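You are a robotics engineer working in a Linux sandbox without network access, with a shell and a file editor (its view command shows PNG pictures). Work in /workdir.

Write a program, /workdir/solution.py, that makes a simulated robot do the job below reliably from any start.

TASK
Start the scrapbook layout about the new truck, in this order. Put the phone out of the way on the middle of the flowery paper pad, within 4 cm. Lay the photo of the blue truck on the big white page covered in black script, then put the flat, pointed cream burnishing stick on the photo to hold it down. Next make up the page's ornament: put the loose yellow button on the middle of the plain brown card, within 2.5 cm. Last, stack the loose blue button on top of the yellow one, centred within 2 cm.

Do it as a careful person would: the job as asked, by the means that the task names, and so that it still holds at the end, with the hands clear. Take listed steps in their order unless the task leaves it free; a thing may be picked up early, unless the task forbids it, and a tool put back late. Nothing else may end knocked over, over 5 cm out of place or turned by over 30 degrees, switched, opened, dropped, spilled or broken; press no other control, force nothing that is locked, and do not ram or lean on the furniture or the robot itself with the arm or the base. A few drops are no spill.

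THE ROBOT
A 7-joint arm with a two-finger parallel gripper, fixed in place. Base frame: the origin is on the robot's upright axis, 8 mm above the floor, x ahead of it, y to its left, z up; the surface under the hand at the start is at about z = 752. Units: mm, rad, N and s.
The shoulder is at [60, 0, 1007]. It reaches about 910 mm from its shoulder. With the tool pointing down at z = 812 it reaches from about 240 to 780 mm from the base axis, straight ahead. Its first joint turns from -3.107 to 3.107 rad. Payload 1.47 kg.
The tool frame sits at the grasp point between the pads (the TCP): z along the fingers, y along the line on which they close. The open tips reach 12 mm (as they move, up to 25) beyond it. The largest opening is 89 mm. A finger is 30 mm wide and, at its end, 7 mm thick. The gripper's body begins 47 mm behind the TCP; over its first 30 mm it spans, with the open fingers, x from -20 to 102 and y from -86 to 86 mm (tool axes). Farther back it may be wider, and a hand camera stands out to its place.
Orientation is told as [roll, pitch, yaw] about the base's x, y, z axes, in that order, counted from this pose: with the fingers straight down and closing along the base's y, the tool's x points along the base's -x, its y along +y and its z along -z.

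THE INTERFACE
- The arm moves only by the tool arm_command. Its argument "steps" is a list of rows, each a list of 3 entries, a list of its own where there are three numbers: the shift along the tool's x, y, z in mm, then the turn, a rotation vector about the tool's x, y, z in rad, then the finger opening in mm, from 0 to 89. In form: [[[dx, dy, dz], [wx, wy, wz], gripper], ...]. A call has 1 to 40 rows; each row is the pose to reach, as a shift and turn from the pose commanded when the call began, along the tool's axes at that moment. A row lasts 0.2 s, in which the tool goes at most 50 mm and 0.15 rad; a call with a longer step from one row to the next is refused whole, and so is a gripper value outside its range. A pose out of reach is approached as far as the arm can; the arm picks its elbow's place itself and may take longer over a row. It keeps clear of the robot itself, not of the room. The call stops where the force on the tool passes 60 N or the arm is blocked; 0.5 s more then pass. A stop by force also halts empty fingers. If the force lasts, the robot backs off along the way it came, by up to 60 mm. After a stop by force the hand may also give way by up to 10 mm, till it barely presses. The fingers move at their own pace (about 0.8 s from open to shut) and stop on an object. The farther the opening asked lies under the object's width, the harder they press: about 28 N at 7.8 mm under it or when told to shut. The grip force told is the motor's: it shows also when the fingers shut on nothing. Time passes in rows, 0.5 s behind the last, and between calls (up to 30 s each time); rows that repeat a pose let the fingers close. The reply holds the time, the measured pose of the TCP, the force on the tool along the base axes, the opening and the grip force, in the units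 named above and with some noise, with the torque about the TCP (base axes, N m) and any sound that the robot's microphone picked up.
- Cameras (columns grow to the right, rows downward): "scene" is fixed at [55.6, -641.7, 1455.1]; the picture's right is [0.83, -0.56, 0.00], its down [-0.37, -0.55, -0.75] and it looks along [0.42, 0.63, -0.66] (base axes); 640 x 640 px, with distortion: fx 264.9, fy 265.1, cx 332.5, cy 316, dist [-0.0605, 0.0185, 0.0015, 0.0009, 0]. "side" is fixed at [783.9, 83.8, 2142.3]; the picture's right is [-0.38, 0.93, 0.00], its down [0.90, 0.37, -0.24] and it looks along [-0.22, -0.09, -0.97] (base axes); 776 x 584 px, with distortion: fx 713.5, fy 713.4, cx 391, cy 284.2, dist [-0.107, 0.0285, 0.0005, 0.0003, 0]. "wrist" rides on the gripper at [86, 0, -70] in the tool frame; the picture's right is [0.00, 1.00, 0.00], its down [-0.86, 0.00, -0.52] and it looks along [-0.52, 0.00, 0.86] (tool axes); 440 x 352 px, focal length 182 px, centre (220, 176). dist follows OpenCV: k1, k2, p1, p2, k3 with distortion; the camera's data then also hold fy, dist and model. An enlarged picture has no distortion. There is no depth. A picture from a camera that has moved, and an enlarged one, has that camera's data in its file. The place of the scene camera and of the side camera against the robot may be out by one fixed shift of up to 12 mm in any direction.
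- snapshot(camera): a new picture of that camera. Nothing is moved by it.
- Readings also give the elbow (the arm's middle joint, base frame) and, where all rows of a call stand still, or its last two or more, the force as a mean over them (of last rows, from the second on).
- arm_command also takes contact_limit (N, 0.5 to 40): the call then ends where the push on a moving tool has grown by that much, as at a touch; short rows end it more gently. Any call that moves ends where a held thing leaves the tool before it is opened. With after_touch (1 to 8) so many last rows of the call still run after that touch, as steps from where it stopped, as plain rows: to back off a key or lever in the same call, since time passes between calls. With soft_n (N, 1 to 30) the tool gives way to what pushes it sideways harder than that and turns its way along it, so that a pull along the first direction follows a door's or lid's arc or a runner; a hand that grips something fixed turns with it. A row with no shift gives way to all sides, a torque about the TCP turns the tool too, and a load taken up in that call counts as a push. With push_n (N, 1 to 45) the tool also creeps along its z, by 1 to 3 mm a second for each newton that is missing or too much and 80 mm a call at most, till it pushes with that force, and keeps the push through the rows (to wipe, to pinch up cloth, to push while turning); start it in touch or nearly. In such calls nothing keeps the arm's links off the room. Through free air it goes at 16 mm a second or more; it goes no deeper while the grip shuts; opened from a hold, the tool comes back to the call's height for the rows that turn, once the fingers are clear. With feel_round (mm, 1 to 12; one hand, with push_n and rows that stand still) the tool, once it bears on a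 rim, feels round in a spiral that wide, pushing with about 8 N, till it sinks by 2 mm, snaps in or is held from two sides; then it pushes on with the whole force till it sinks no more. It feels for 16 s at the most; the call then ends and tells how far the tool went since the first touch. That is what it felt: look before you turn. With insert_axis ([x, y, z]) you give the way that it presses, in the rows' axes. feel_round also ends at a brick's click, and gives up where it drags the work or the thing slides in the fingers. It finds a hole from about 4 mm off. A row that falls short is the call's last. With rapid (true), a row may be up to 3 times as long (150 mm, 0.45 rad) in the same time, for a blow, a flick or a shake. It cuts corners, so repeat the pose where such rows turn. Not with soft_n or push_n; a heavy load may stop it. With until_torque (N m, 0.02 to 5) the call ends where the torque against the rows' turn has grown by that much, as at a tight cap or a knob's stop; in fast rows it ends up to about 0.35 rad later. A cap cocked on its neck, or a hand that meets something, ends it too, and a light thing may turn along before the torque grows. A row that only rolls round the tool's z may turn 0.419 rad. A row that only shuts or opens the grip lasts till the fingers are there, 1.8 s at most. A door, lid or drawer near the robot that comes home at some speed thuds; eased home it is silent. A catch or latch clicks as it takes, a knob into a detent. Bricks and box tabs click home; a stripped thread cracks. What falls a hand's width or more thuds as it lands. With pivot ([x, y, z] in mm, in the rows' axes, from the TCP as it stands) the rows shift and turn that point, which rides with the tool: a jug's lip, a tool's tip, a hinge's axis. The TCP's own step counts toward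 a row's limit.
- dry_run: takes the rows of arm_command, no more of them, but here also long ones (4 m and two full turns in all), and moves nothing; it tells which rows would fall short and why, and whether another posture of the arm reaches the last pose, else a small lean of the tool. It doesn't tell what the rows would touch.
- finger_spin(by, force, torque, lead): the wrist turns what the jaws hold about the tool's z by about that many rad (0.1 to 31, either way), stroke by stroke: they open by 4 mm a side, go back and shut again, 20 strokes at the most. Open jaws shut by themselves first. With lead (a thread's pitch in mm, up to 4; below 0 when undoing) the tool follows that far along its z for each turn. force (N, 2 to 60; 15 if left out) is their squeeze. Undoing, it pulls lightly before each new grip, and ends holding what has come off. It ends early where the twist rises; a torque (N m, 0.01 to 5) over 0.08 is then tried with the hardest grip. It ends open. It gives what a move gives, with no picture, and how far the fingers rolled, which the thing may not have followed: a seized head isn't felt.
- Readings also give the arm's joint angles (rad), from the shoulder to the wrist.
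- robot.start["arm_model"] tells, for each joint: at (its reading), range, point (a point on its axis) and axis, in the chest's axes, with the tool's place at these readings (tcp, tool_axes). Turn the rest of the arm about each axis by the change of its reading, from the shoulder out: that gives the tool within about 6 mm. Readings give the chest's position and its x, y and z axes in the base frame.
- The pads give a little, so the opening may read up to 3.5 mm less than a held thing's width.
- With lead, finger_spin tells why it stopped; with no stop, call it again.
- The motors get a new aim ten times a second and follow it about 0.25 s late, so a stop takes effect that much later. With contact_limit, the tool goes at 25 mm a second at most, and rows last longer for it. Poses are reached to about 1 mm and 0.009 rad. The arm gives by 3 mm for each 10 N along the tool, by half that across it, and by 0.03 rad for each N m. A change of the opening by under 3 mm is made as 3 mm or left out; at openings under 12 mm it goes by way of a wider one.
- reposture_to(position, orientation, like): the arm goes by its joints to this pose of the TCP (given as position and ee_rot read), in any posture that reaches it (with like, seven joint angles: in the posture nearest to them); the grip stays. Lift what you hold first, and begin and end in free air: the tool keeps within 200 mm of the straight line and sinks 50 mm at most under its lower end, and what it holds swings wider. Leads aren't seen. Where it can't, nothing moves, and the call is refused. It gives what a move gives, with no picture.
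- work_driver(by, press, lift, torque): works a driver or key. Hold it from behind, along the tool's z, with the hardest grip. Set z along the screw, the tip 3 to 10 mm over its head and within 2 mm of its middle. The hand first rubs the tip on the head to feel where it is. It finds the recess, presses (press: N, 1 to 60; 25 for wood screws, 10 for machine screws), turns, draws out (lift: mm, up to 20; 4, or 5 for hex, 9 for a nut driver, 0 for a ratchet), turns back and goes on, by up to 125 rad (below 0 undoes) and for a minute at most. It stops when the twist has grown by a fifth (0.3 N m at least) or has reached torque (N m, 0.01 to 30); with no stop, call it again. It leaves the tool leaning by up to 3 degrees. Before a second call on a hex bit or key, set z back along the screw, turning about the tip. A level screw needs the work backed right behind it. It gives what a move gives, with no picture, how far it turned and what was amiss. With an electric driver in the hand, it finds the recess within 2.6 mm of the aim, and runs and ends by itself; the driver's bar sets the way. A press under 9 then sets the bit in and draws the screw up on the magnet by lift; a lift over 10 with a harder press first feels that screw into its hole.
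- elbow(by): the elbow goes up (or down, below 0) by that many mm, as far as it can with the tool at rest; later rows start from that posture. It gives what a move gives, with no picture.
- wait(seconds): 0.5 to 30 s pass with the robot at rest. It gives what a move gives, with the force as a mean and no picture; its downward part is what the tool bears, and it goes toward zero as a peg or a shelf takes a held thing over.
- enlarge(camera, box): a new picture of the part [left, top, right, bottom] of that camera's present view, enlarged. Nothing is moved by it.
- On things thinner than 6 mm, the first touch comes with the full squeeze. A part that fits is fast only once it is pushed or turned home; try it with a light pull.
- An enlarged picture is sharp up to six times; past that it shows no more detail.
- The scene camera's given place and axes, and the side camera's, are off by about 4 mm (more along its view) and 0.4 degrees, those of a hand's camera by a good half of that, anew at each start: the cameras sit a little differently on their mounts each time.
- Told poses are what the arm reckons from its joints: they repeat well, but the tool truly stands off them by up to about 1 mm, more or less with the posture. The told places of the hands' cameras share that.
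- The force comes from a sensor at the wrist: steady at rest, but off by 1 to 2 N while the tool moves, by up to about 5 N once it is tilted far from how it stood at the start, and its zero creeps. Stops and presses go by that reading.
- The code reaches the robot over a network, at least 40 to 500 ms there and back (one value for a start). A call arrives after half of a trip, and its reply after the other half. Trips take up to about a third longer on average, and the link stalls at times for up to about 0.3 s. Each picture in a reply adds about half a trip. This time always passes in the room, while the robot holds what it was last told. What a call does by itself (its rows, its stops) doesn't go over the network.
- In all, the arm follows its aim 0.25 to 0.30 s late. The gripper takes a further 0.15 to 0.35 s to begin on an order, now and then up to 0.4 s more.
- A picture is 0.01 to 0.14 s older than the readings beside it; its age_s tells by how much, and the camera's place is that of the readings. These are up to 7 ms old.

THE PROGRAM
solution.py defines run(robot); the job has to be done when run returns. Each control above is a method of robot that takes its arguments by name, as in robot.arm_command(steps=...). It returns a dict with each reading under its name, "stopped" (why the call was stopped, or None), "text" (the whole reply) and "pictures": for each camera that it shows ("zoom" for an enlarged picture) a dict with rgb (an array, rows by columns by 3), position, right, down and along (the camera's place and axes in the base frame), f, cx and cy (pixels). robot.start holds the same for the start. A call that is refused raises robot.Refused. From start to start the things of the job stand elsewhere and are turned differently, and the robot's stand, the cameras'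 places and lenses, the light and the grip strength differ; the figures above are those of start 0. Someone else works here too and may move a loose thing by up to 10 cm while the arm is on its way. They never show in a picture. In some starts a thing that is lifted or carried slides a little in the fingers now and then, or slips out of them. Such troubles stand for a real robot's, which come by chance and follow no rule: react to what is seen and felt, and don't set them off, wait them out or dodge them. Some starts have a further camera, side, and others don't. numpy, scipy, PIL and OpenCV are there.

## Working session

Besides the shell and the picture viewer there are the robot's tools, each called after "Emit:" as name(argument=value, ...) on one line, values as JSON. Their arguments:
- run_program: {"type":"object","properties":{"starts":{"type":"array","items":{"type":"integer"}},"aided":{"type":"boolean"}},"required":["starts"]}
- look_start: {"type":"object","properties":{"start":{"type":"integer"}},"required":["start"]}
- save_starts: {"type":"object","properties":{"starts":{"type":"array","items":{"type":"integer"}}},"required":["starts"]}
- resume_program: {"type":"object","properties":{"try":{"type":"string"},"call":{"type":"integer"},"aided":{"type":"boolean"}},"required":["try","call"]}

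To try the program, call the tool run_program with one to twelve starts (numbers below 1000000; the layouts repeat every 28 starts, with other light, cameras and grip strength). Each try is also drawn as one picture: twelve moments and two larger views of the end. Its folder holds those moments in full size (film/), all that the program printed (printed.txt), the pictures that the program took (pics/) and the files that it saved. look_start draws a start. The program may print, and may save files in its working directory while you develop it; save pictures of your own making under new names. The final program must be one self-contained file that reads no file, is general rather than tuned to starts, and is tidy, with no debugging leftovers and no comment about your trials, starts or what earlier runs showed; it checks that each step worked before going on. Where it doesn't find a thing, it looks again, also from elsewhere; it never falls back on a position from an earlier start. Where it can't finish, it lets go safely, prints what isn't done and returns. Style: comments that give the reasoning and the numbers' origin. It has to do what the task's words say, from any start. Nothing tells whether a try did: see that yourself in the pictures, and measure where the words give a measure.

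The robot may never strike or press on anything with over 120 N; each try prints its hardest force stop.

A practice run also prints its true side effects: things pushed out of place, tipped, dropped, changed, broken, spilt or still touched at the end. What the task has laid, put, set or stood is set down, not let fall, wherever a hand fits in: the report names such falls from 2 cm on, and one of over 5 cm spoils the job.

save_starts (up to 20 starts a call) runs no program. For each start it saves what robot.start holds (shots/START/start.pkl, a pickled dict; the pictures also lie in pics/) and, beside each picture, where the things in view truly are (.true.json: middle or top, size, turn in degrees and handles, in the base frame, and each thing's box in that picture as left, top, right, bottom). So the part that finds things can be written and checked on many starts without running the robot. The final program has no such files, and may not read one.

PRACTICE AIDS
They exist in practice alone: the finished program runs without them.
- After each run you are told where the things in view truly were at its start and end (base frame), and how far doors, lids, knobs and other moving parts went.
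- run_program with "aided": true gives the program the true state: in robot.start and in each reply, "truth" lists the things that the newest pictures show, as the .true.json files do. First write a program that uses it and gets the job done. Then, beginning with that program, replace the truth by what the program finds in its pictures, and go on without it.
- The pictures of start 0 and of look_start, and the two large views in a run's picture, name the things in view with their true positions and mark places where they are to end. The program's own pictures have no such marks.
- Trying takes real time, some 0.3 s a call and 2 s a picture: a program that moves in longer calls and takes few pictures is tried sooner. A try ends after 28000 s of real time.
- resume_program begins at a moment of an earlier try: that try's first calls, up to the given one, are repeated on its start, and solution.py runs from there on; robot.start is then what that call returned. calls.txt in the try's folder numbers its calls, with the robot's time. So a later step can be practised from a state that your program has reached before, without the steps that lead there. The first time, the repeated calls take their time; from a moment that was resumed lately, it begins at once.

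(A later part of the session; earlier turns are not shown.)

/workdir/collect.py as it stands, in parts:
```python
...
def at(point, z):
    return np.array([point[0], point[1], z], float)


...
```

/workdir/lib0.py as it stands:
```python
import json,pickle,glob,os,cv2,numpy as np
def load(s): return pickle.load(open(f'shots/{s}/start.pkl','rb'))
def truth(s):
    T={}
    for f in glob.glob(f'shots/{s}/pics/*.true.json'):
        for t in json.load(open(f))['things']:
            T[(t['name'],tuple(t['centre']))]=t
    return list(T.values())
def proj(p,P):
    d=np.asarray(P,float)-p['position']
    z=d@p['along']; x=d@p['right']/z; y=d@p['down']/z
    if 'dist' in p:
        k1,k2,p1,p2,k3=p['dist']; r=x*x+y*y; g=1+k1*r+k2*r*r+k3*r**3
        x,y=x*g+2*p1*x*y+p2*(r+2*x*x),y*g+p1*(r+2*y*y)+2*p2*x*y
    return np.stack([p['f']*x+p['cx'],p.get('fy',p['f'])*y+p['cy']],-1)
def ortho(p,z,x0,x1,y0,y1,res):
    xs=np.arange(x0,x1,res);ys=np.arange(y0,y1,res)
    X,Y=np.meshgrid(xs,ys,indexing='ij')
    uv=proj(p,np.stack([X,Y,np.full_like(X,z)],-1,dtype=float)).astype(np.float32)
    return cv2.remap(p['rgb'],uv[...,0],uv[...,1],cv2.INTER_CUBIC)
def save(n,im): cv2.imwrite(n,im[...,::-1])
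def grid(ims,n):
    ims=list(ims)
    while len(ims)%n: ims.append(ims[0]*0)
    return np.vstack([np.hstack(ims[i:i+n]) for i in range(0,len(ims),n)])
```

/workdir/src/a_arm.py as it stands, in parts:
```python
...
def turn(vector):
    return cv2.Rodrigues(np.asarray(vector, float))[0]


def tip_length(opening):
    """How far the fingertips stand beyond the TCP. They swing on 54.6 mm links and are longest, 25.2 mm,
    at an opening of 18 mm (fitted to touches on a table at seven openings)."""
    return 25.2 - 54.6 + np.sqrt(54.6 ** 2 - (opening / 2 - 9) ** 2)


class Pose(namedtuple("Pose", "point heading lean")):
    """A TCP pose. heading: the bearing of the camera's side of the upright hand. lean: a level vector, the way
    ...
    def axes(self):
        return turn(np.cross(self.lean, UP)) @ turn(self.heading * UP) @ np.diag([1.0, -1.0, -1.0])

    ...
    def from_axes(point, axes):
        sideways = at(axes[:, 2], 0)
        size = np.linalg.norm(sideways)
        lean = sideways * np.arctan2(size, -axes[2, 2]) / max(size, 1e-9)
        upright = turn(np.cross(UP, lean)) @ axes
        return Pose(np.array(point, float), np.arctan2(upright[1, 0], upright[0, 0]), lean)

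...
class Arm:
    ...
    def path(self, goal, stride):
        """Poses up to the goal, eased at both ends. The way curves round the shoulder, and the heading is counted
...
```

```bash
cd /workdir && for s in 0 1 3 4 7 14 16 19 21 23 25 26; do cp runs/010_start$s/data.pkl data/s$s.pkl; done; ls -la data; ls runs; cat shots/0/pics/000_wrist.true.json | head -c 3000
```

```text
total 70092
drwxr-xr-x 2 agent agent    4096 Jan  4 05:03 .
drwxr-xr-x 9 agent agent    4096 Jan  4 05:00 ..
-rw-r--r-- 1 agent agent 5594910 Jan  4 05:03 s0.pkl
-rw-r--r-- 1 agent agent 6253691 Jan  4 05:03 s1.pkl
-rw-r--r-- 1 agent agent 5456798 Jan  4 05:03 s14.pkl
-rw-r--r-- 1 agent agent 5398854 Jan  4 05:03 s16.pkl
-rw-r--r-- 1 agent agent 5520412 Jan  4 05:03 s19.pkl
-rw-r--r-- 1 agent agent 5504715 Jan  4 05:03 s21.pkl
-rw-r--r-- 1 agent agent 4955179 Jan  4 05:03 s23.pkl
-rw-r--r-- 1 agent agent 5061818 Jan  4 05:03 s25.pkl
-rw-r--r-- 1 agent agent 5555767 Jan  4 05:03 s26.pkl
-rw-r--r-- 1 agent agent 5817313 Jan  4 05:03 s3.pkl
-rw-r--r-- 1 agent agent 5332426 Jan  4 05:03 s4.pkl
-rw-r--r-- 1 agent agent 5655441 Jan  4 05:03 s7.pkl
-rw-r--r-- 1 agent agent 5638704 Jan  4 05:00 s8.pkl
003_start0
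004_start0
005_start0
006_start0
008_start8
009_start8
010_start0
010_start1
010_start14
010_start16
010_start19
010_start21
010_start23
010_start25
010_start26
010_start3
010_start4
010_start7
{"time_s": 0.0, "things": [{"name": "phone", "centre": [425.0, -150.0, 757.0], "size": [81.0, 164.0, 11.0], "yaw": 176.0, "tilt": 0, "foot_top_z": [752.0, 763.0], "box": [0, 80, 88, 133]}, {"name": "paper pad", "centre": [753.0, 227.0, 755.0], "size": [152.0, 154.0, 7.0], "yaw": 84.0, "tilt": 0, "foot_top_z": [751.0, 758.0], "box": [208, 209, 272, 242]}, {"name": "truck photo", "centre": [440.0, 104.0, 763.0], "corners": [[513.0, 49.0, 762.0], [519.0, 150.0, 762.0], [367.0, 159.0, 762.0], [361.0, 58.0, 762.0]], "top_z": 763.0, "own_corners": [[367.0, 159.0, 762.0], [361.0, 58.0, 762.0], [513.0, 49.0, 762.0], [519.0, 150.0, 762.0]], "lies_open": 1.0, "box": [143, 66, 207, 157]}, {"name": "script scrapbook page", "centre": [461.0, -139.0, 752.0], "corners": [[608.0, -296.0, 752.0], [618.0, 9.0, 752.0], [313.0, 19.0, 752.0], [304.0, -286.0, 752.0]], "top_z": 752.0, "own_corners": [[313.0, 19.0, 752.0], [304.0, -286.0, 752.0], [608.0, -296.0, 752.0], [618.0, 9.0, 752.0]], "lies_open": 1.0, "box": [0, 23, 148, 193]}, {"name": "paper burnisher", "centre": [282.0, -4.0, 754.0], "size": [146.0, 22.0, 6.0], "yaw": -107.0, "tilt": 0, "foot_top_z": [751.0, 757.0], "box": [66, 0, 142, 21]}, {"name": "button", "centre": [684.0, 42.0, 753.0], "size": [22.0, 21.0, 4.0], "yaw": 18.0, "tilt": 0, "foot_top_z": [751.0, 755.0], "box": [161, 211, 170, 218]}, {"name": "kraft card", "centre": [348.0, 318.0, 752.0], "corners": [[400.0, 280.0, 752.0], [398.0, 356.0, 752.0], [297.0, 355.0, 752.0], [298.0, 279.0, 752.0]], "top_z": 752.0, "own_corners": [[297.0, 355.0, 752.0], [298.0, 279.0, 752.0], [400.0,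 280.0, 752.0], [398.0, 356.0, 752.0]], "lies_open": 1.0, "box": [278, 14, 341, 91]}, {"name": "button", "centre": [491.0, 174.0, 753.0], "size": [22.0, 21.0, 4.0], "yaw": 8.0, "tilt": 0, "foot_top_z": [751.0, 755.0], "box": [212, 137, 223, 147]}, {"name": "pink dotted paper", "centre": [510.0, 280.0, 753.0], "corners": [[591.0, 210.0, 753.0], [581.0, 362.0, 753.0], [429.0, 351.0, 753.0], [439.0, 199.0, 752.0]], "top_z": 753.0, "own_corners": [[429.0, 351.0, 753.0], [439.0, 199.0, 752.0], [591.0, 210.0, 753.0], [581.0, 362.0, 753.0]], "lies_open": 1.0, "box": [231, 109, 315, 184]}, {"name": "green sprig paper", "centre": [516.0, 288.0, 752.0], "corners": [[591.0, 211.0, 752.0], [594.0, 363.0, 752.0], [442.0, 366.0, 752.0], [439.0, 214.0, 752.0]], "top_z": 752.0, "own_corners": [[442.0, 366.0, 752.0], [439.0, 214.0, 752.0], [591.0, 211.0, 752.0], [594.0, 363.0, 752.0]], "lies_open": 1.0, "box": [236, 116, 320, 185]}, {"name": "yellow check paper", "centre": [523.0, 296.0, 752.0], "corners": [[606.0, 364.0, 752.0], [455.0, 380.0, 752.0], [439.0, 228.0, 752.0], [590.0, 212.0, 752.0]], "top_z": 752.0, "own_corners": [[455.0, 380.0, 752.0], [439.0, 228.0, 752.0], [590.0, 212.0, 752.0], [606.0, 364.0, 752.0]], "lies_open": 1.0, "box": [250, 123, 326, 189]}, {"name": "embossing crank", "centre": [544.0, 470.0, 875.0], "handles": [[543.0, 449.0, 894.0]], "moves": "turns", "axis":
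```

```bash
cd /workdir && cat > dl.py <<'EOF'
from lib0 import *
SS=[0,1,3,4,7,8,14,16,19,21,23,25,26]
def data(s):
    d=pickle.load(open(f'data/s{s}.pkl','rb'))
    for e in d['D']:
        p=e['pic']; p['rgb']=cv2.imdecode(p['rgb'],1)
        for k in('position','right','down','along'): p[k]=np.array(p[k],float)
    return d
def get(d,n): return [t for t in d['T'] if t['name']==n]
EOF
python -c "
from dl import *
d=data(0)
print([e['tag'] for e in d['D']]); print(d['D'][0]['pic'].keys())
ims=[e['pic']['rgb'] for e in d['D']]
save('v/a.png',grid(ims[:20],4))
for t in d['T']: print(t['name'],t['centre'],t.get('size'),t.get('yaw'))
"
```

```text
['survey', 'survey', 'survey', 'survey', 'survey', 'survey', 'calib', 'calib', 'calib', 'calib', 'close phone', 'hover phone', 'close truck photo', 'close paper burnisher', 'hover paper burnisher', 'close kraft card', 'close button', 'hover button', 'close button', 'hover button', 'close paper pad']
dict_keys(['position', 'right', 'down', 'along', 'f', 'cx', 'cy', 'age_s', 'rgb'])
phone [425.0, -150.0, 757.0] [81.0, 164.0, 11.0] 176.0
paper pad [753.0, 227.0, 755.0] [152.0, 154.0, 7.0] 84.0
truck photo [440.0, 104.0, 763.0] None None
script scrapbook page [461.0, -139.0, 752.0] None None
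paper burnisher [282.0, -4.0, 754.0] [146.0, 22.0, 6.0] -107.0
button [684.0, 42.0, 753.0] [22.0, 21.0, 4.0] 18.0
kraft card [348.0, 318.0, 752.0] None None
button [491.0, 174.0, 753.0] [22.0, 21.0, 4.0] 8.0
pink dotted paper [510.0, 280.0, 753.0] None None
green sprig paper [516.0, 288.0, 752.0] None None
yellow check paper [523.0, 296.0, 752.0] None None
embossing crank [544.0, 470.0, 875.0] None None
black ink pad lid [745.0, 93.0, 763.0] [79.0, 55.0, 8.0] -92.0
blank gift tag [627.0, 422.0, 752.0] None None
black ink pad [745.0, 93.0, 757.0] [76.0, 52.0, 12.0] -92.0
paper pad's cover [755.0, 227.0, 758.0] None None
coffee mug [536.0, -443.0, 798.0] [95.0, 135.0, 93.0] -96.0
journaling pen [705.0, -256.0, 756.0] [140.0, 10.0, 8.0] -89.0
pencil [734.0, -267.0, 755.0] [172.0, 8.0, 7.0] -93.0
stamp cleaning pad lid [738.0, -97.0, 763.0] [79.0, 55.0, 8.0] -92.0
stylus [763.0, -258.0, 755.0] [125.0, 9.0, 8.0] -91.0
cream paper strip [417.0, -501.0, 764.0] None None
teal ink pad lid [742.0, -2.0, 763.0] [79.0, 55.0, 8.0] -92.0
paper ticket [508.0, -536.0, 764.0] None None
road trip stamp [305.0, 495.0, 764.0] [44.0, 24.0, 26.0] -85.0
embossing folder's lid [442.0, 579.0, 790.0] None None
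love it stamp [307.0, 557.0, 764.0] [44.0, 24.0, 26.0] -91.0
embossing folder [445.0, 579.0, 784.0] None None
today stamp [309.0, 619.0, 764.0] [44.0, 24.0, 26.0] -97.0
```

View /workdir/v/a.png

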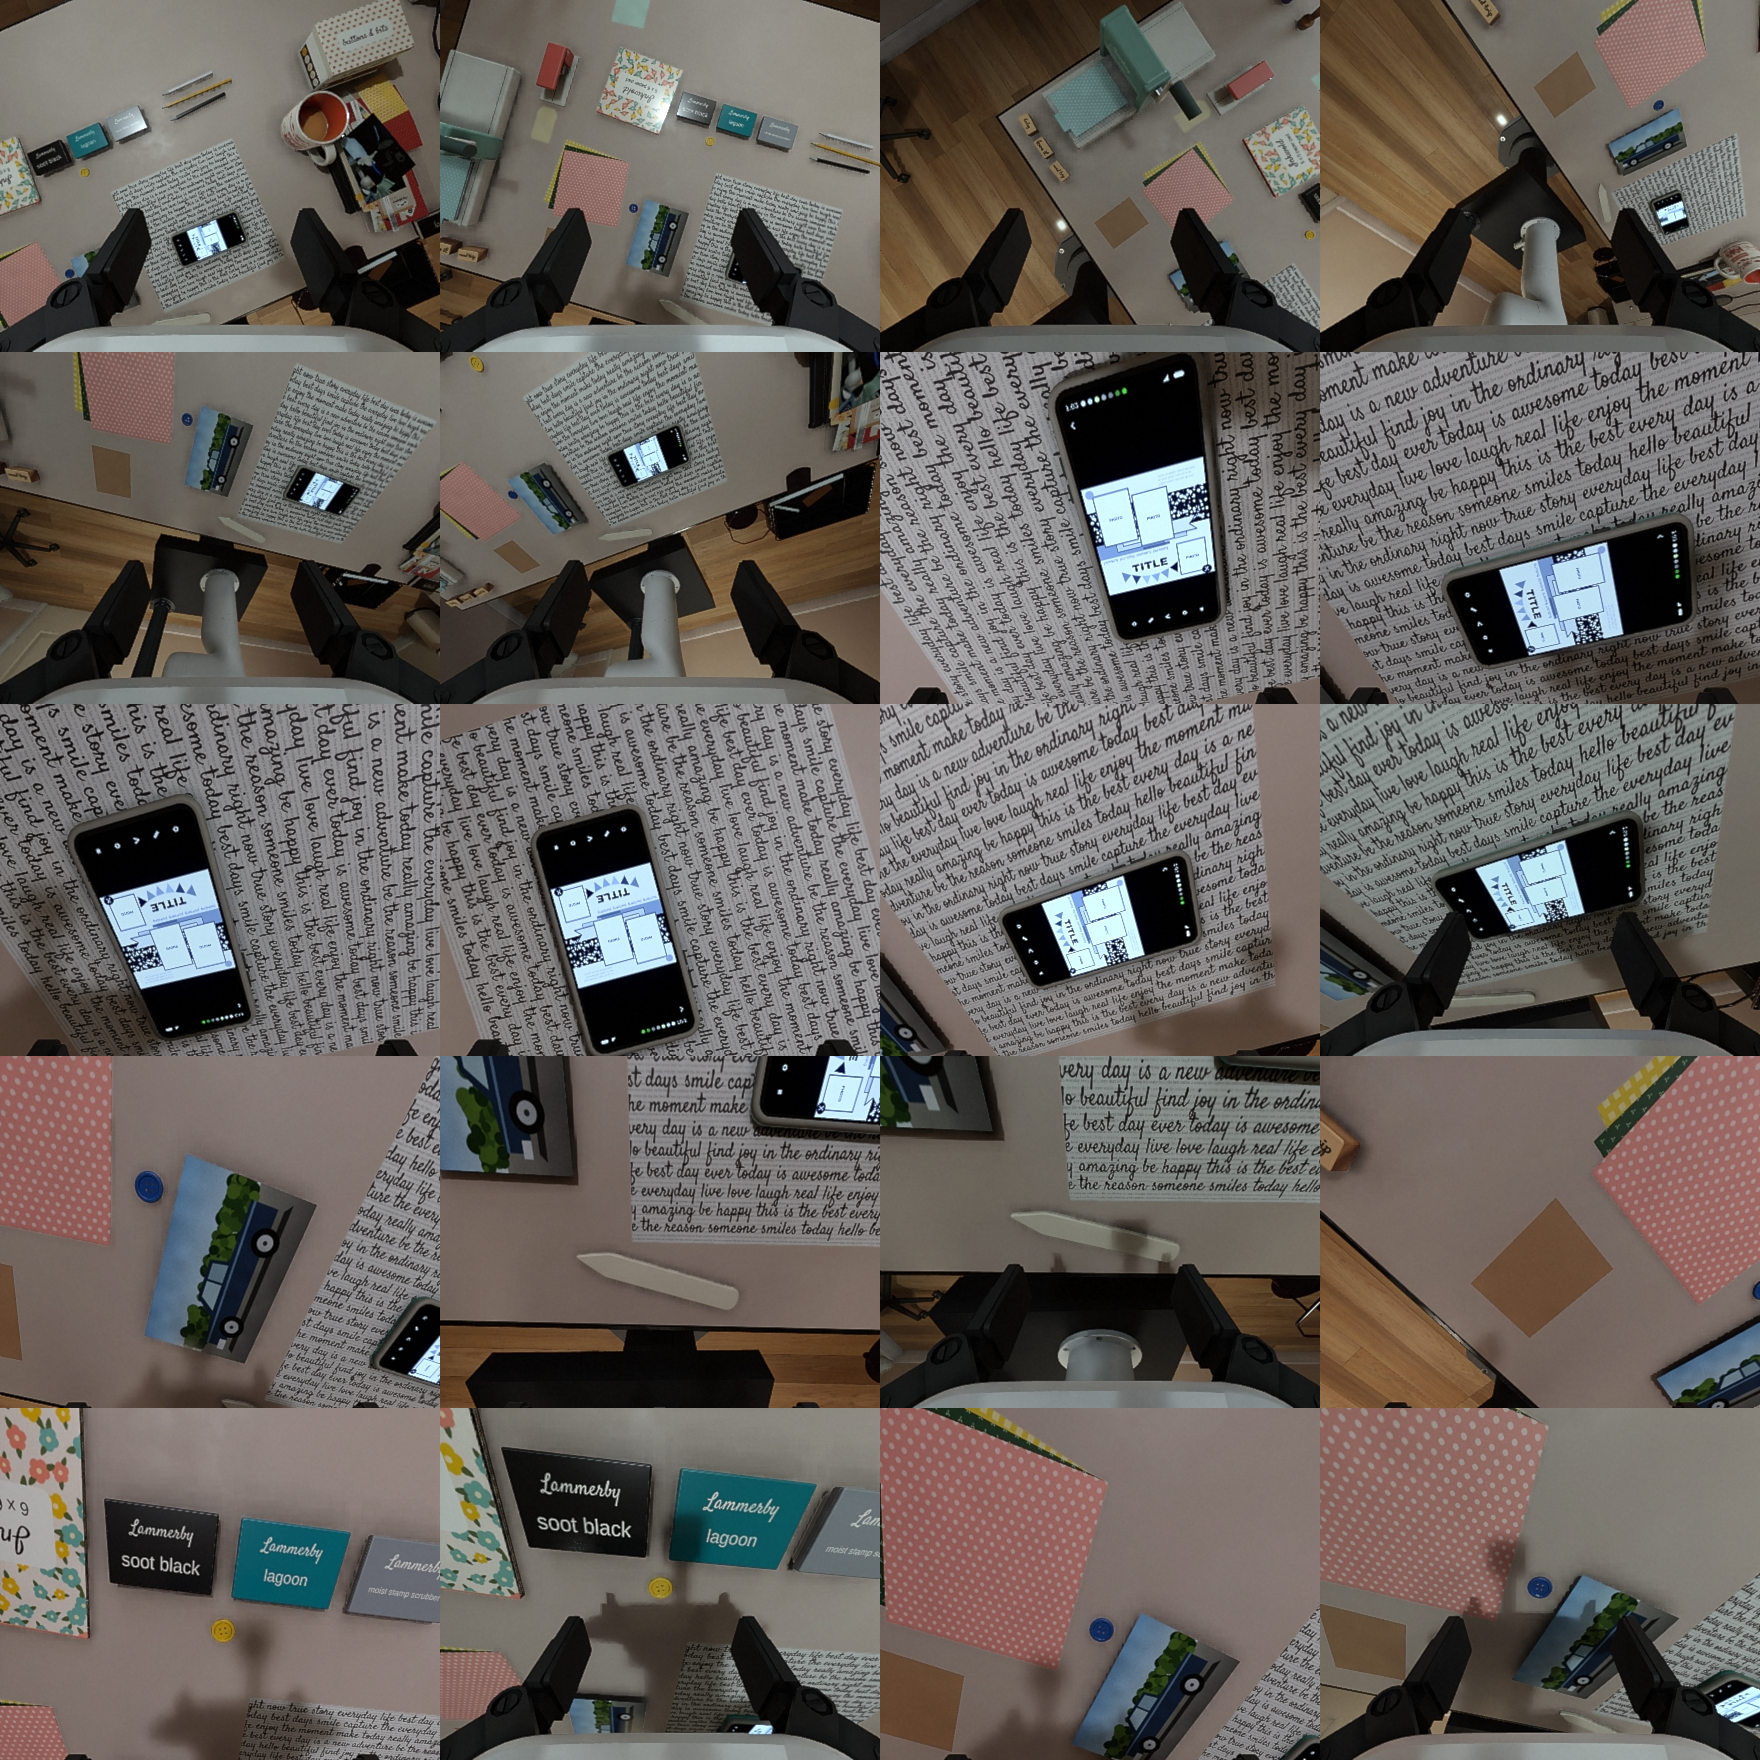

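```bash
cd /workdir && cat > t1.py <<'EOF'
from lib0 import *
import collections
S=collections.defaultdict(set)
def sz(t):
    if 'size' in t: return tuple(t['size'])
    if 'corners' in t:
        c=np.array(t['corners']); return tuple(sorted([round(np.linalg.norm(c[0]-c[1])/3)*3,round(np.linalg.norm(c[2]-c[1])/3)*3]))
tall=collections.defaultdict(list)
for s in range(28):
    T=truth(s); zt=[t for t in T if t['name']=='script scrapbook page'][0]['centre'][2]
    for t in T:
        S[t['name']].add(sz(t))
        top=t.get('foot_top_z',[0,t.get('top_z',t['centre'][2])])[1]-zt
        if top>22:
            for n in('phone','paper pad','truck photo','paper burnisher','kraft card','button','script scrapbook page'):
                for u in T:
                    if u['name']==n: tall[(t['name'],round(top/5)*5)].append((round(np.hypot(*(np.array(u['centre'])-t['centre'])[:2])),n,s))
for k,v in S.items(): print(k,list(v)[:4])
for k,v in tall.items(): print(k,sorted(v)[:4])
EOF
python t1.py
```

```text
phone [(81.0, 164.0, 11.0)]
paper pad [(152.0, 154.0, 7.0)]
truck photo [(102, 153)]
script scrapbook page [(303, 303), (303, 306), (306, 306)]
paper burnisher [(146.0, 22.0, 6.0)]
button [(22.0, 21.0, 4.0)]
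kraft card [(78, 102), (75, 102)]
pink dotted paper [(153, 153)]
green sprig paper [(153, 153)]
yellow check paper [(153, 153)]
embossing crank [None]
black ink pad lid [(79.0, 55.0, 8.0)]
blank gift tag [(24, 81)]
black ink pad [(76.0, 52.0, 12.0)]
paper pad's cover [None]
coffee mug [(95.0, 135.0, 93.0)]
cream paper strip [(15, 153), (18, 153)]
yellow honeycomb tag [(9, 33), (9, 36)]
floral die cut [(18, 42)]
narrow paper strip [(9, 102), (9, 99)]
orange paper strip [(12, 96)]
long white offcut [(9, 156), (9, 159)]
journaling pen [(140.0, 10.0, 8.0)]
road trip stamp [(44.0, 24.0, 26.0)]
sage flowered scrap [(33, 36)]
teal ink pad lid [(79.0, 55.0, 8.0)]
teal ink pad [(76.0, 52.0, 12.0)]
stamp cleaning pad lid [(79.0, 55.0, 8.0)]
stamp cleaning pad [(76.0, 52.0, 12.0)]
love it stamp [(44.0, 24.0, 26.0)]
embossing folder's lid [None]
embossing folder [None]
today stamp [(44.0, 24.0, 26.0)]
teal dotted pad sheet [(150, 153)]
gear lever photo [(102, 153)]
pencil [(172.0, 8.0, 7.0)]
stylus [(125.0, 9.0, 8.0)]
short white offcut [(6, 90)]
('embossing crank', 125) [(247, 'kraft card', 2), (247, 'kraft card', 6), (247, 'kraft card', 14), (248, 'kraft card', 0)]
('coffee mug', 95) [(189, 'phone', 21), (215, 'phone', 27), (225, 'phone', 18), (239, 'phone', 1)]
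('road trip stamp', 25) [(182, 'kraft card', 14), (182, 'kraft card', 25), (183, 'kraft card', 2), (183, 'kraft card', 5)]
('love it stamp', 25) [(244, 'kraft card', 5), (244, 'kraft card', 11), (244, 'kraft card', 23), (247, 'paper burnisher', 23)]
("embossing folder's lid", 40) [(277, 'kraft card', 15), (278, 'kraft card', 5), (278, 'kraft card', 11), (405, 'paper burnisher', 5)]
('embossing folder', 35) [(279, 'kraft card', 5), (279, 'kraft card', 11), (279, 'kraft card', 15), (402, 'paper pad', 5)]
('today stamp', 25) [(304, 'kraft card', 11), (446, 'paper burnisher', 11), (531, 'truck photo', 11), (560, 'paper pad', 11)]
("embossing folder's lid", 35) [(278, 'kraft card', 23), (321, 'paper burnisher', 23), (452, 'paper pad', 23), (455, 'button', 23)]
('embossing folder', 30) [(279, 'kraft card', 23), (323, 'paper burnisher', 23), (449, 'paper pad', 23), (453, 'button', 23)]
```

```bash
cd /workdir && cat > t2.py <<'EOF'
from dl import *
import sys,time
sys.path.insert(0,'src')
from a_arm import *
class View:
    def __init__(s,e):
        p=e['pic']; s.rgb=p['rgb']; s.f=p['f']; s.c=np.array([p['cx'],p['cy']]); s.o=p['position']; s.R=np.c_[p['right'],p['down'],p['along']]
    def cam(s,m): return s.o+s.R@m[:3], s.R@turn(m[3:6])
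    def pix(s,P,m=np.zeros(6)):
        o,R=s.cam(m); d=(P-o)@R; return d[...,:2]/np.maximum(d[...,2:],1)*s.f+s.c
    def ground(s,uv,z,m=np.zeros(6)):
        o,R=s.cam(m); d=np.c_[(uv-s.c)/s.f,np.ones(len(uv))]@R.T
        return o+d*(z-o[2])/d[:,2:]
def orth(v,c,z,half,res,m=np.zeros(6)):
    g=np.arange(-half,half,res); X,Y=np.meshgrid(g+c[0],g+c[1])
    P=np.dstack([X,Y,np.full_like(X,z)]); uv=v.pix(P,m).astype(np.float32)
    ok=(uv[...,0]>1)&(uv[...,0]<438)&(uv[...,1]>1)&(uv[...,1]<335)
    return cv2.remap(v.rgb,uv[...,0],uv[...,1],cv2.INTER_CUBIC),ok,P
def calib(V,c,z0):
    O=[orth(v,c,z0,170,.8) for v in V]
    G=[]
    for im,ok,P in O:
        g=np.log(im.astype(np.float32).mean(2)+8); g=cv2.GaussianBlur(g,(0,0),.8)-cv2.GaussianBlur(g,(0,0),6); G.append(g*ok)
    M=[];r=15;w=25
    for i in range(len(V)):
        for j in range(i):
            A=[];B=[]
            for y in range(r+w,len(G[0])-r-w,24):
                for x in range(r+w,len(G[0])-r-w,24):
                    if not O[i][1][y-r:y+r+1,x-r:x+r+1].all() or not O[j][1][y-r:y+r+1,x-r:x+r+1].all(): continue
                    t=G[i][y-r:y+r+1,x-r:x+r+1]
                    if t.std()<.05: continue
                    n=cv2.matchTemplate(G[j][y-r-w:y+r+w+1,x-r-w:x+r+w+1],t,cv2.TM_CCOEFF_NORMED)
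                    _,b,_,(u,v)=cv2.minMaxLoc(n)
                    if b<.7 or min(u,v)<1 or max(u,v)>2*w-1: continue
                    f=lambda a:(a[0]-a[2])/(2*(a[0]-2*a[1]+a[2]))
                    d=np.array([u-w+f(n[v,u-1:u+2]),v-w+f(n[v-1:v+2,u]),0])*.8
                    A.append(O[i][2][y,x]);B.append(O[i][2][y,x]+d)
            if A: M.append((i,j,V[i].pix(np.array(A)),V[j].pix(np.array(B))))
    def res(x): return np.concatenate([(V[i].ground(a,x[6],x)-V[j].ground(b,x[6],x))[:,:2].ravel() for i,j,a,b in M])
    def full(x,sc):
        e=res(x); return np.r_[np.sign(e)*np.sqrt(np.log1p((e/sc)**2))*.3,x[:3]/1.5,x[3:6]/.003]
    x=np.r_[np.zeros(6),z0]
    for sc in (2,.5): x=least_squares(full,x,args=(sc,),x_scale=[1,1,1,.002,.002,.002,1]).x
    e=res(x)
    return x,len(e)//2,np.median(abs(e))
if __name__=='__main__':
  for s in SS:
    d=data(s); pg=np.array(get(d,'script scrapbook page')[0]['centre']); t0=time.time()
    V=[View(e) for e in d['D'] if e['tag']=='calib']
    x,n,e=calib(V,pg,760.)
    out=[]
    for e_,t in zip([e for e in d['D'] if e['tag']=='close button'],get(d,'button')):
        v=View(e_); c=np.array(t['centre'])
        for m,z in((np.zeros(6),pg[2]),(x[:6],x[6])):
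            im,ok,P=orth(v,c,z+3,20,.25,m); f=np.log(im.astype(np.float32)+5); ch=f[...,2]-f[...,0]
            k=abs(ch-np.median(ch)); k=k>.5*np.median(k[70:90,70:90]); nn,l=cv2.connectedComponents(k.astype(np.uint8)); k=l==np.bincount(l[70:90,70:90].ravel()).argmax()
            out.append(np.round(P[k].mean(0)[:2]-c[:2],1).tolist())
    print(s,np.round(x[:3],1),np.round(x[3:6]*1e3,1),'dz',round(x[6]-pg[2],1),n,round(e,2),out,round(time.time()-t0,1))
EOF
python t2.py
```

```text
0 [-0.3  3.   1.4] [-0.9  0.7 -0.8] dz 0.0 570 0.27 [[4.2, -0.2], [0.5, -0.3], [3.7, 1.5], [0.2, 0.3]] 0.2
1 [2.1 2.8 0.6] [ 1.2 -1.4 -0. ] dz 1.3 665 0.11 [[2.2, 2.8], [0.2, 0.7], [1.5, 3.6], [-0.4, 1.5]] 0.2
3 [3.1 2.6 1.2] [-2.3  0.9  0.3] dz -1.5 661 0.11 [[4.9, 4.5], [1.0, 0.9], [4.6, 5.8], [1.1, 1.8]] 0.2
4 [-0.4  4.2  1.5] [-1.8  0.7 -0.3] dz -0.0 624 0.12 [[4.9, -1.4], [0.1, -0.3], [5.2, -0.8], [0.2, -0.5]] 0.2
7 [0.3 2.4 0.4] [-0.5 -3.9 -0.5] dz -0.1 618 0.13 [[1.9, 1.3], [-0.7, 0.2], [2.0, 1.4], [-0.3, -0.1]] 0.2
8 [-0.2  0.9  0.3] [-1.7  0.4  0.6] dz 1.2 616 0.18 [[2.2, 1.0], [1.2, 0.9], [-3.9, -5.9], [-4.5, -5.9]] 0.2
14 [0.7 4.3 1. ] [-4.8 -0.5  0.4] dz -0.1 594 0.12 [[6.8, 1.6], [0.8, 1.5], [5.3, 3.2], [-0.2, 1.2]] 0.2
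16 [-0.5  1.   0.8] [-0.8 -1.  -0. ] dz -0.1 595 0.17 [[1.5, 1.5], [-0.1, 1.1], [2.2, 1.4], [0.7, 0.6]] 0.2
19 [-2.   0.5  1.3] [ 0.7 -0.2 -2.2] dz 0.6 693 0.25 [[2.0, -2.2], [1.1, -0.2], [3.6, -1.4], [1.8, 0.0]] 0.2
21 [-1.2  3.2  0.9] [-0.5 -1.9  0.7] dz -0.7 643 0.14 [[4.1, -3.1], [0.8, -0.5], [3.8, -1.7], [0.1, 0.0]] 0.2
23 [0.8 2.  0.5] [1.2 1.9 0. ] dz -0.6 605 0.14 [[1.1, 0.6], [-0.7, -0.8], [1.9, 2.0], [0.2, 0.2]] 0.2
25 [-1.   1.3  0.3] [-5.7 -1.4  2.1] dz -0.3 672 0.1 [[3.2, -2.1], [0.4, -0.4], [4.0, -1.1], [0.8, 0.1]] 0.2
26 [-2.   3.   0.4] [-0.9 -0.8 -1.7] dz 0.2 663 0.14 [[3.4, -2.1], [0.5, 0.7], [3.1, -1.4], [-0.1, 1.0]] 0.2
```

```bash
cd /workdir && cat > src/b_eye.py <<'EOF'


def blur(image, sigma):
    return cv2.GaussianBlur(image, (0, 0), sigma)


def ramp(value, low, high):
    """0 at low, 1 at high, straight between: a soft threshold."""
    return np.clip((value - low) / (high - low), 0, 1)


def box_corners(xs, ys, zs):
    return np.array([[x, y, z] for x in xs for y in ys for z in zs], float)


class View:
    """A picture of the wrist camera. mount: the camera's shift and turn off its told place, in its own axes."""

    def __init__(self, picture, mount, hand, solids):
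        self.rgb, self.f, self.centre = picture["rgb"], picture["f"], np.array([picture["cx"], picture["cy"]])
        self.told = np.array(picture["position"]), np.array([picture[k] for k in ("right", "down", "along")]).T
        self.remount(mount)
        self.clear = np.ones(self.rgb.shape[:2], np.uint8)
        for corners in solids:
            outline = self.pixels(corners @ hand.axes.T + hand.point).astype(np.int32)
            cv2.fillConvexPoly(self.clear, cv2.convexHull(outline), 0)

    def remount(self, mount):
        self.origin, self.axes = self.told[0] + self.told[1] @ mount[:3], self.told[1] @ turn(mount[3:6])

    def pixels(self, points):
        seen = (points - self.origin) @ self.axes
        return seen[..., :2] / np.maximum(seen[..., 2:], 5) * self.f + self.centre

    def ground(self, pixels, z):
        rays = np.c_[(pixels - self.centre) / self.f, np.ones(len(pixels))] @ self.axes.T
        return self.origin + rays * (z - self.origin[2]) / np.minimum(rays[:, 2:], -0.05)


def hand_solids(opening):
    """Boxes round the gripper's body, links and fingers, in tool axes: what hides the desk from the camera."""
    solids = [box_corners((-20, 60), (-90, 90), (-60, -46))]
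    for side in (-1, 1):
        inner = opening / 2 - 1
        solids.append(box_corners((-16, 17), (side * inner, side * (inner + 15)), (-20, tip_length(opening) + 2)))
        solids.append(box_corners((-18, 20), (side * inner, side * (inner + 42)), (-47, -14)))
    return solids
EOF
cat > t3.py <<'EOF'
from dl import *
exec(open('src/a_arm.py').read()+open('src/b_eye.py').read())
import t2
def hand(e): return Pose.from_axes(e['pos'],Rotation.from_euler('xyz',e['rot']).as_matrix()@Arm.TOLD_ZERO)
def views(s):
    d=data(s); pg=np.array(get(d,'script scrapbook page')[0]['centre'])
    x,n,e=t2.calib([t2.View(e) for e in d['D'] if e['tag']=='calib'],pg,760.)
    for e in d['D']: e['v']=View(e['pic'],x[:6],hand(e),hand_solids(e['g']))
    d['z']=x[6]
    return d
if __name__=='__main__':
    d=views(0); ims=[]
    for e in [d['D'][i] for i in(0,17)]:
        im=(e['v'].rgb*1.6).clip(0,255).astype(np.uint8); c=e['v'].clear; im[cv2.morphologyEx(c,cv2.MORPH_GRADIENT,np.ones((2,2)))>0]=(255,0,0); ims.append(cv2.resize(im,None,fx=1.5,fy=1.5))
    save('v/a.png',grid(ims,2))
EOF
python t3.py
```

```text
(no output)
```

View /workdir/v/a.png

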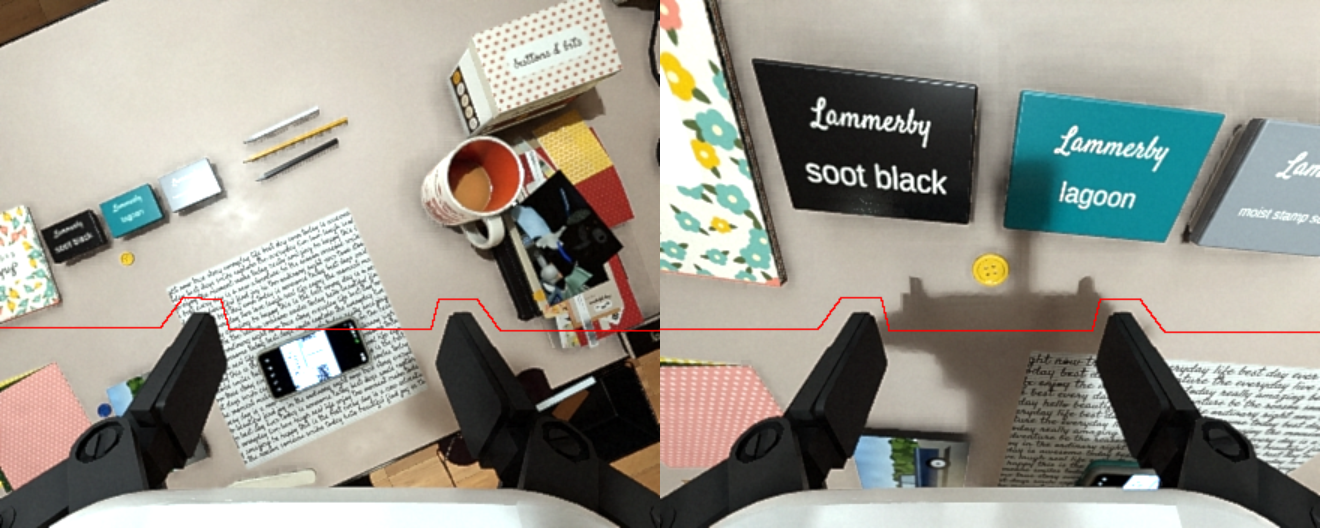

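```bash
cd /workdir && python - <<'EOF'
s=open('src/b_eye.py').read()
s=s.replace("box_corners((-20, 60), (-90, 90), (-60, -46))","box_corners((-40, 24), (-120, 120), (-70, -46))")
s=s.replace("box_corners((-16, 17), (side * inner, side * (inner + 15)), (-20, tip_length(opening) + 2))","box_corners((-16, 16), (side * inner, side * (inner + 14)), (-30, tip_length(opening) + 1))")
s=s.replace("box_corners((-18, 20), (side * inner, side * (inner + 42)), (-47, -14))","box_corners((-18, 16), (side * (inner - 8), side * (inner + 30)), (-55, -26))")
s+='''

class Plan:
    """A view redrawn from straight above, true to scale at height z, with its colours told against the desk's:
    the camera's exposure and white balance change from picture to picture, and a shadow changes little but light."""

    def __init__(self, view, middle, z, half, step):
        self.step, self.corner = step, at(middle, z) - [half, half, 0]
        across = np.arange(0, 2 * half, step)
        self.points = self.corner + np.dstack([*np.meshgrid(across, across), np.zeros((len(across),) * 2)])
        pixels = view.pixels(self.points).astype(np.float32)
        self.valid = cv2.remap(view.clear, pixels, None, cv2.INTER_NEAREST) > 0
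        logs = np.log(view.rgb.astype(np.float32) + 6)
        logs -= desk_colour(logs, view.clear > 0)
        self.logs = cv2.remap(logs, pixels, None, cv2.INTER_LINEAR, borderMode=cv2.BORDER_REPLICATE)
        red, green, blue = np.moveaxis(self.logs, 2, 0)
        self.light, self.red, self.blue = (red + green + blue) / 3, red - green, blue - green


def desk_colour(logs, clear):
    """The commonest nearly grey colour among the smooth, bright parts of a picture."""
    smooth = blur(logs, 1.5)
    light = smooth.mean(2)
    rough = blur(np.abs(light - blur(light, 3)), 3)
    tint = smooth[..., [0, 2]] - smooth[..., [1]]
    plain = clear & (rough < 0.012) & (light > np.median(light[clear]) - 0.3) & (np.abs(tint).max(2) < 0.25)
    if plain.sum() < 500:
        return np.percentile(smooth[clear], 70, axis=0).astype(np.float32)
    votes, reds, blues = np.histogram2d(*tint[plain].T, bins=50, range=[[-0.25, 0.25]] * 2)
    i, j = np.unravel_index(blur(votes, 1.5).argmax(), votes.shape)
    return np.median(smooth[plain & (np.abs(tint - [reds[i], blues[j]]).max(2) < 0.04)], axis=0)
'''
open('src/b_eye.py','w').write(s)
EOF
cat > t4.py <<'EOF'
from t3 import *
import sys
def show(p): 
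    return ((np.exp(p.logs)*170).clip(0,255)*(.25+.75*p.valid[...,None])).astype(np.uint8)
if __name__=='__main__':
  ims=[]
  for s in map(int,sys.argv[1:]):
    d=views(s)
    for e in d['D'][:6]:
        v=e['v']; c=v.ground(np.array([[220,150.]]),d['z'])[0]
        ims.append(cv2.resize(show(Plan(v,c,d['z'],450,2.)),(310,310),interpolation=cv2.INTER_AREA))
  save('v/a.png',grid(ims,6))
EOF
python t4.py 1 7 14 23
```

```text
(no output)
```

View /workdir/v/a.png

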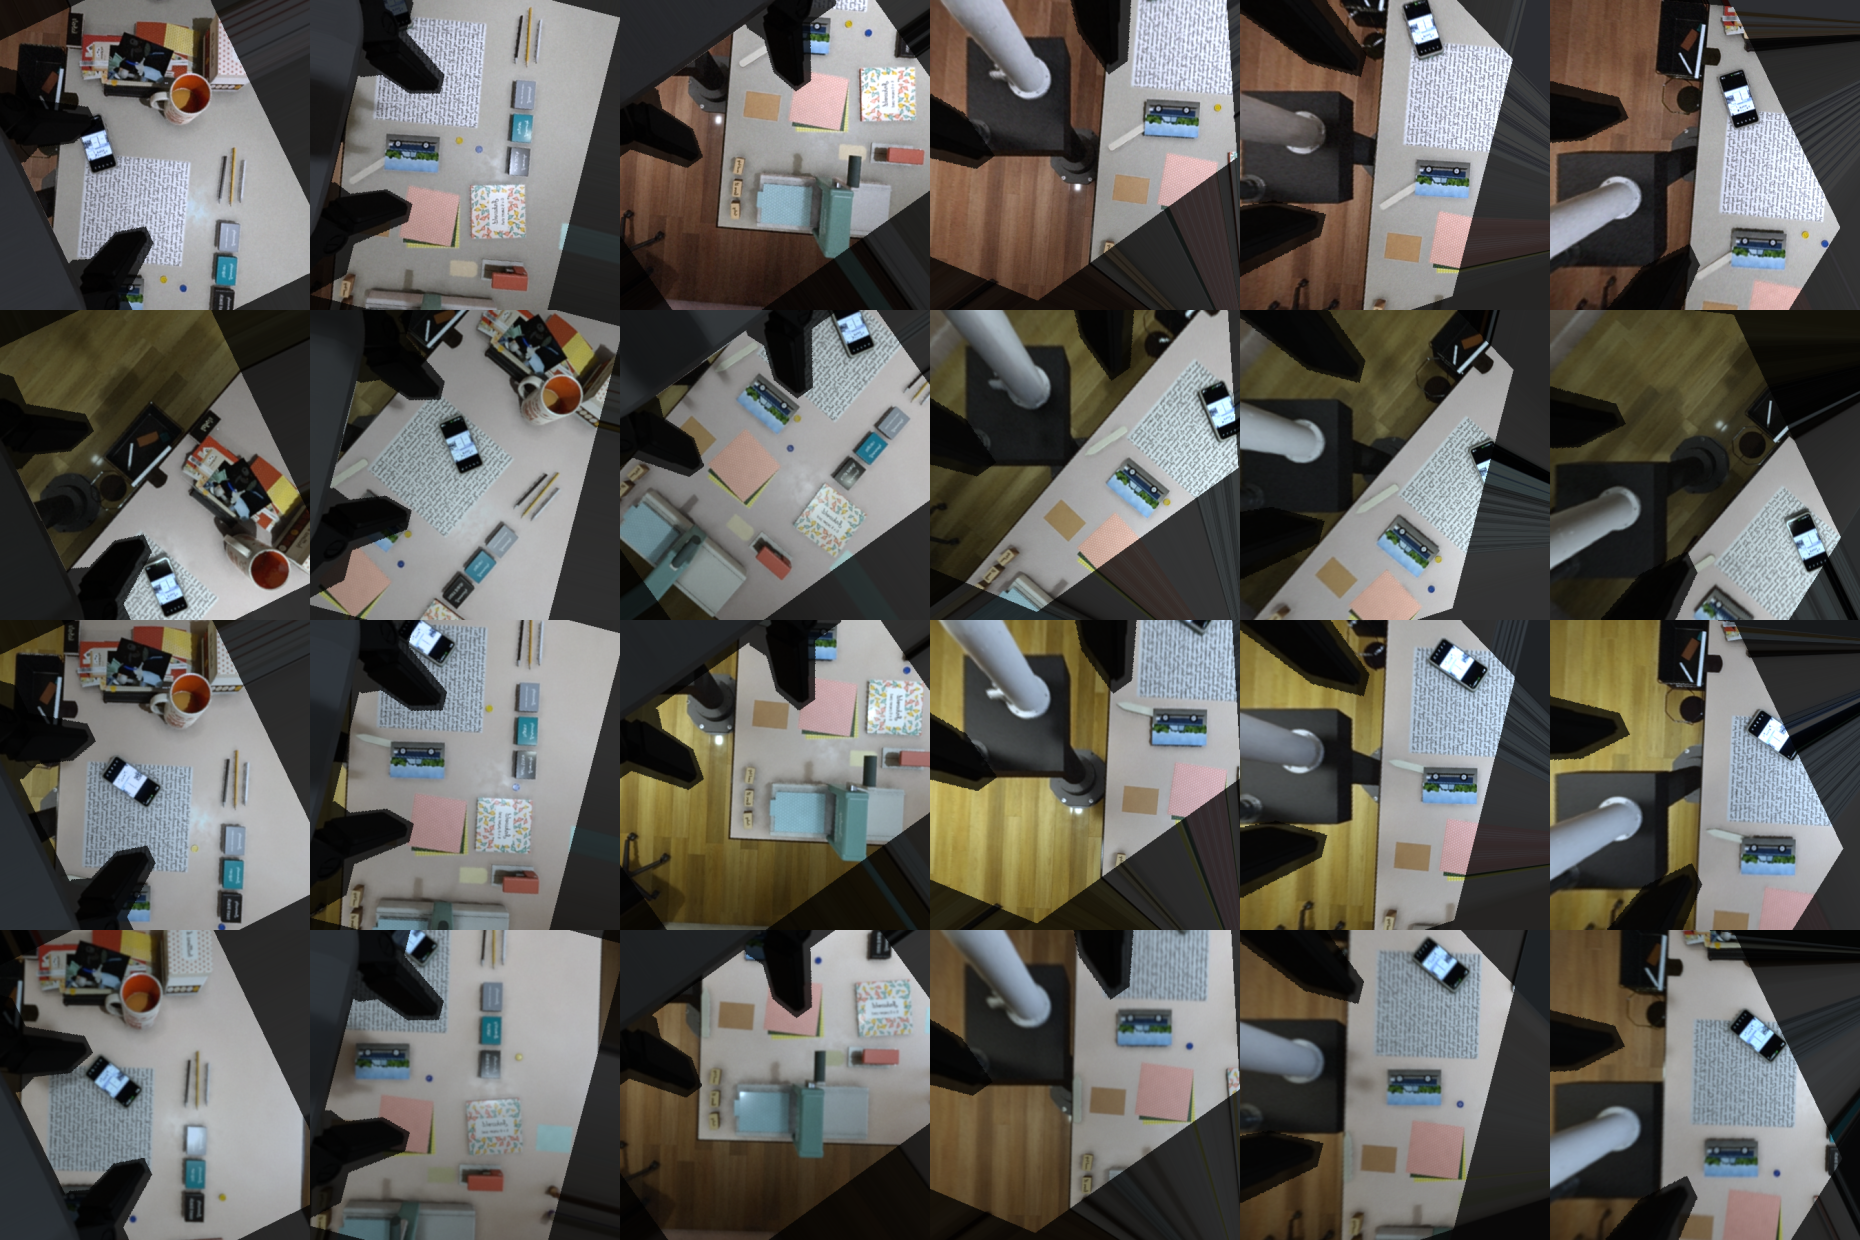

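```bash
cd /workdir && cat > t5.py <<'EOF'
from t4 import *
import sys
name=sys.argv[1]; half=int(sys.argv[2]); ims=[]
for s in SS:
    d=views(s)
    for tag in sys.argv[3:]:
      for e,t in zip([e for e in d['D'] if e['tag']==tag+' '+name],get(d,name)):
        im=cv2.resize(show(Plan(e['v'],t['centre'],d['z']+4,half,1.)),(260,260)); cv2.putText(im,str(s),(3,15),0,.5,(255,0,0),1); ims.append(im)
save('v/a.png',grid(ims,7))
EOF
python t5.py 'paper burnisher' 110 close hover
```

```text
(no output)
```

View /workdir/v/a.png

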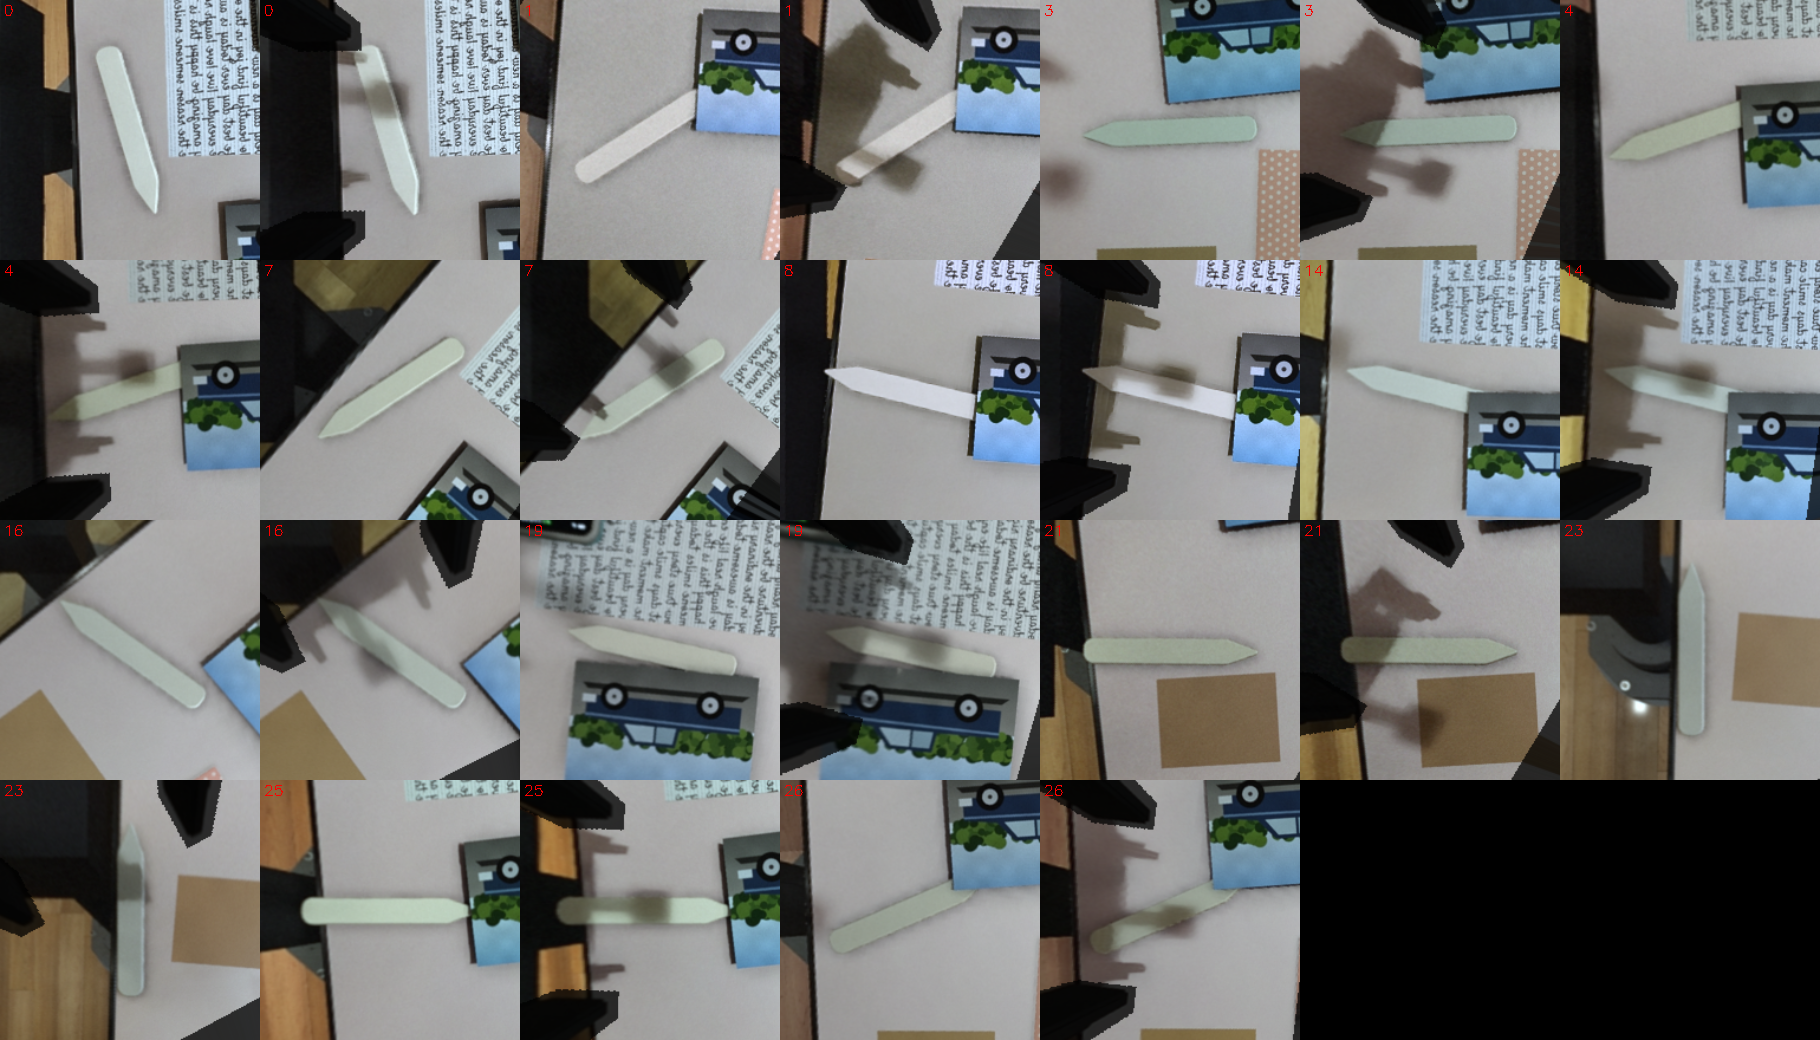

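```bash
cd /workdir && cat > t6.py <<'EOF'
from t4 import *
rows={k:[] for k in('phone','truck photo','paper pad','kraft card')}
def yaw(t):
    if 'yaw' in t: return np.radians(t['yaw'])
    c=np.array(t['own_corners']); e=c[2]-c[1]; return np.arctan2(e[1],e[0])
if __name__=='__main__':
  for s in SS:
    d=views(s)
    for n in rows:
        e=[e for e in d['D'] if e['tag']=='close '+n][0]; t=get(d,n)[0]
        p=Plan(e['v'],t['centre'],d['z']+{'phone':11,'truck photo':11,'paper pad':7}.get(n,0),110,.8); im=show(p); c=110/.8
        im=cv2.warpAffine(im,cv2.getRotationMatrix2D((c,c),np.degrees(yaw(t)),1),im.shape[:2])[12:-12,12:-12].copy()
        cv2.putText(im,str(s),(3,15),0,.5,(255,0,0),1); rows[n].append(im)
  save('v/a.png',grid(rows['phone']+[rows['phone'][0]*0]+rows['truck photo'][:7]+rows['paper pad'],7))
EOF
python t6.py
```

```text
(no output)
```

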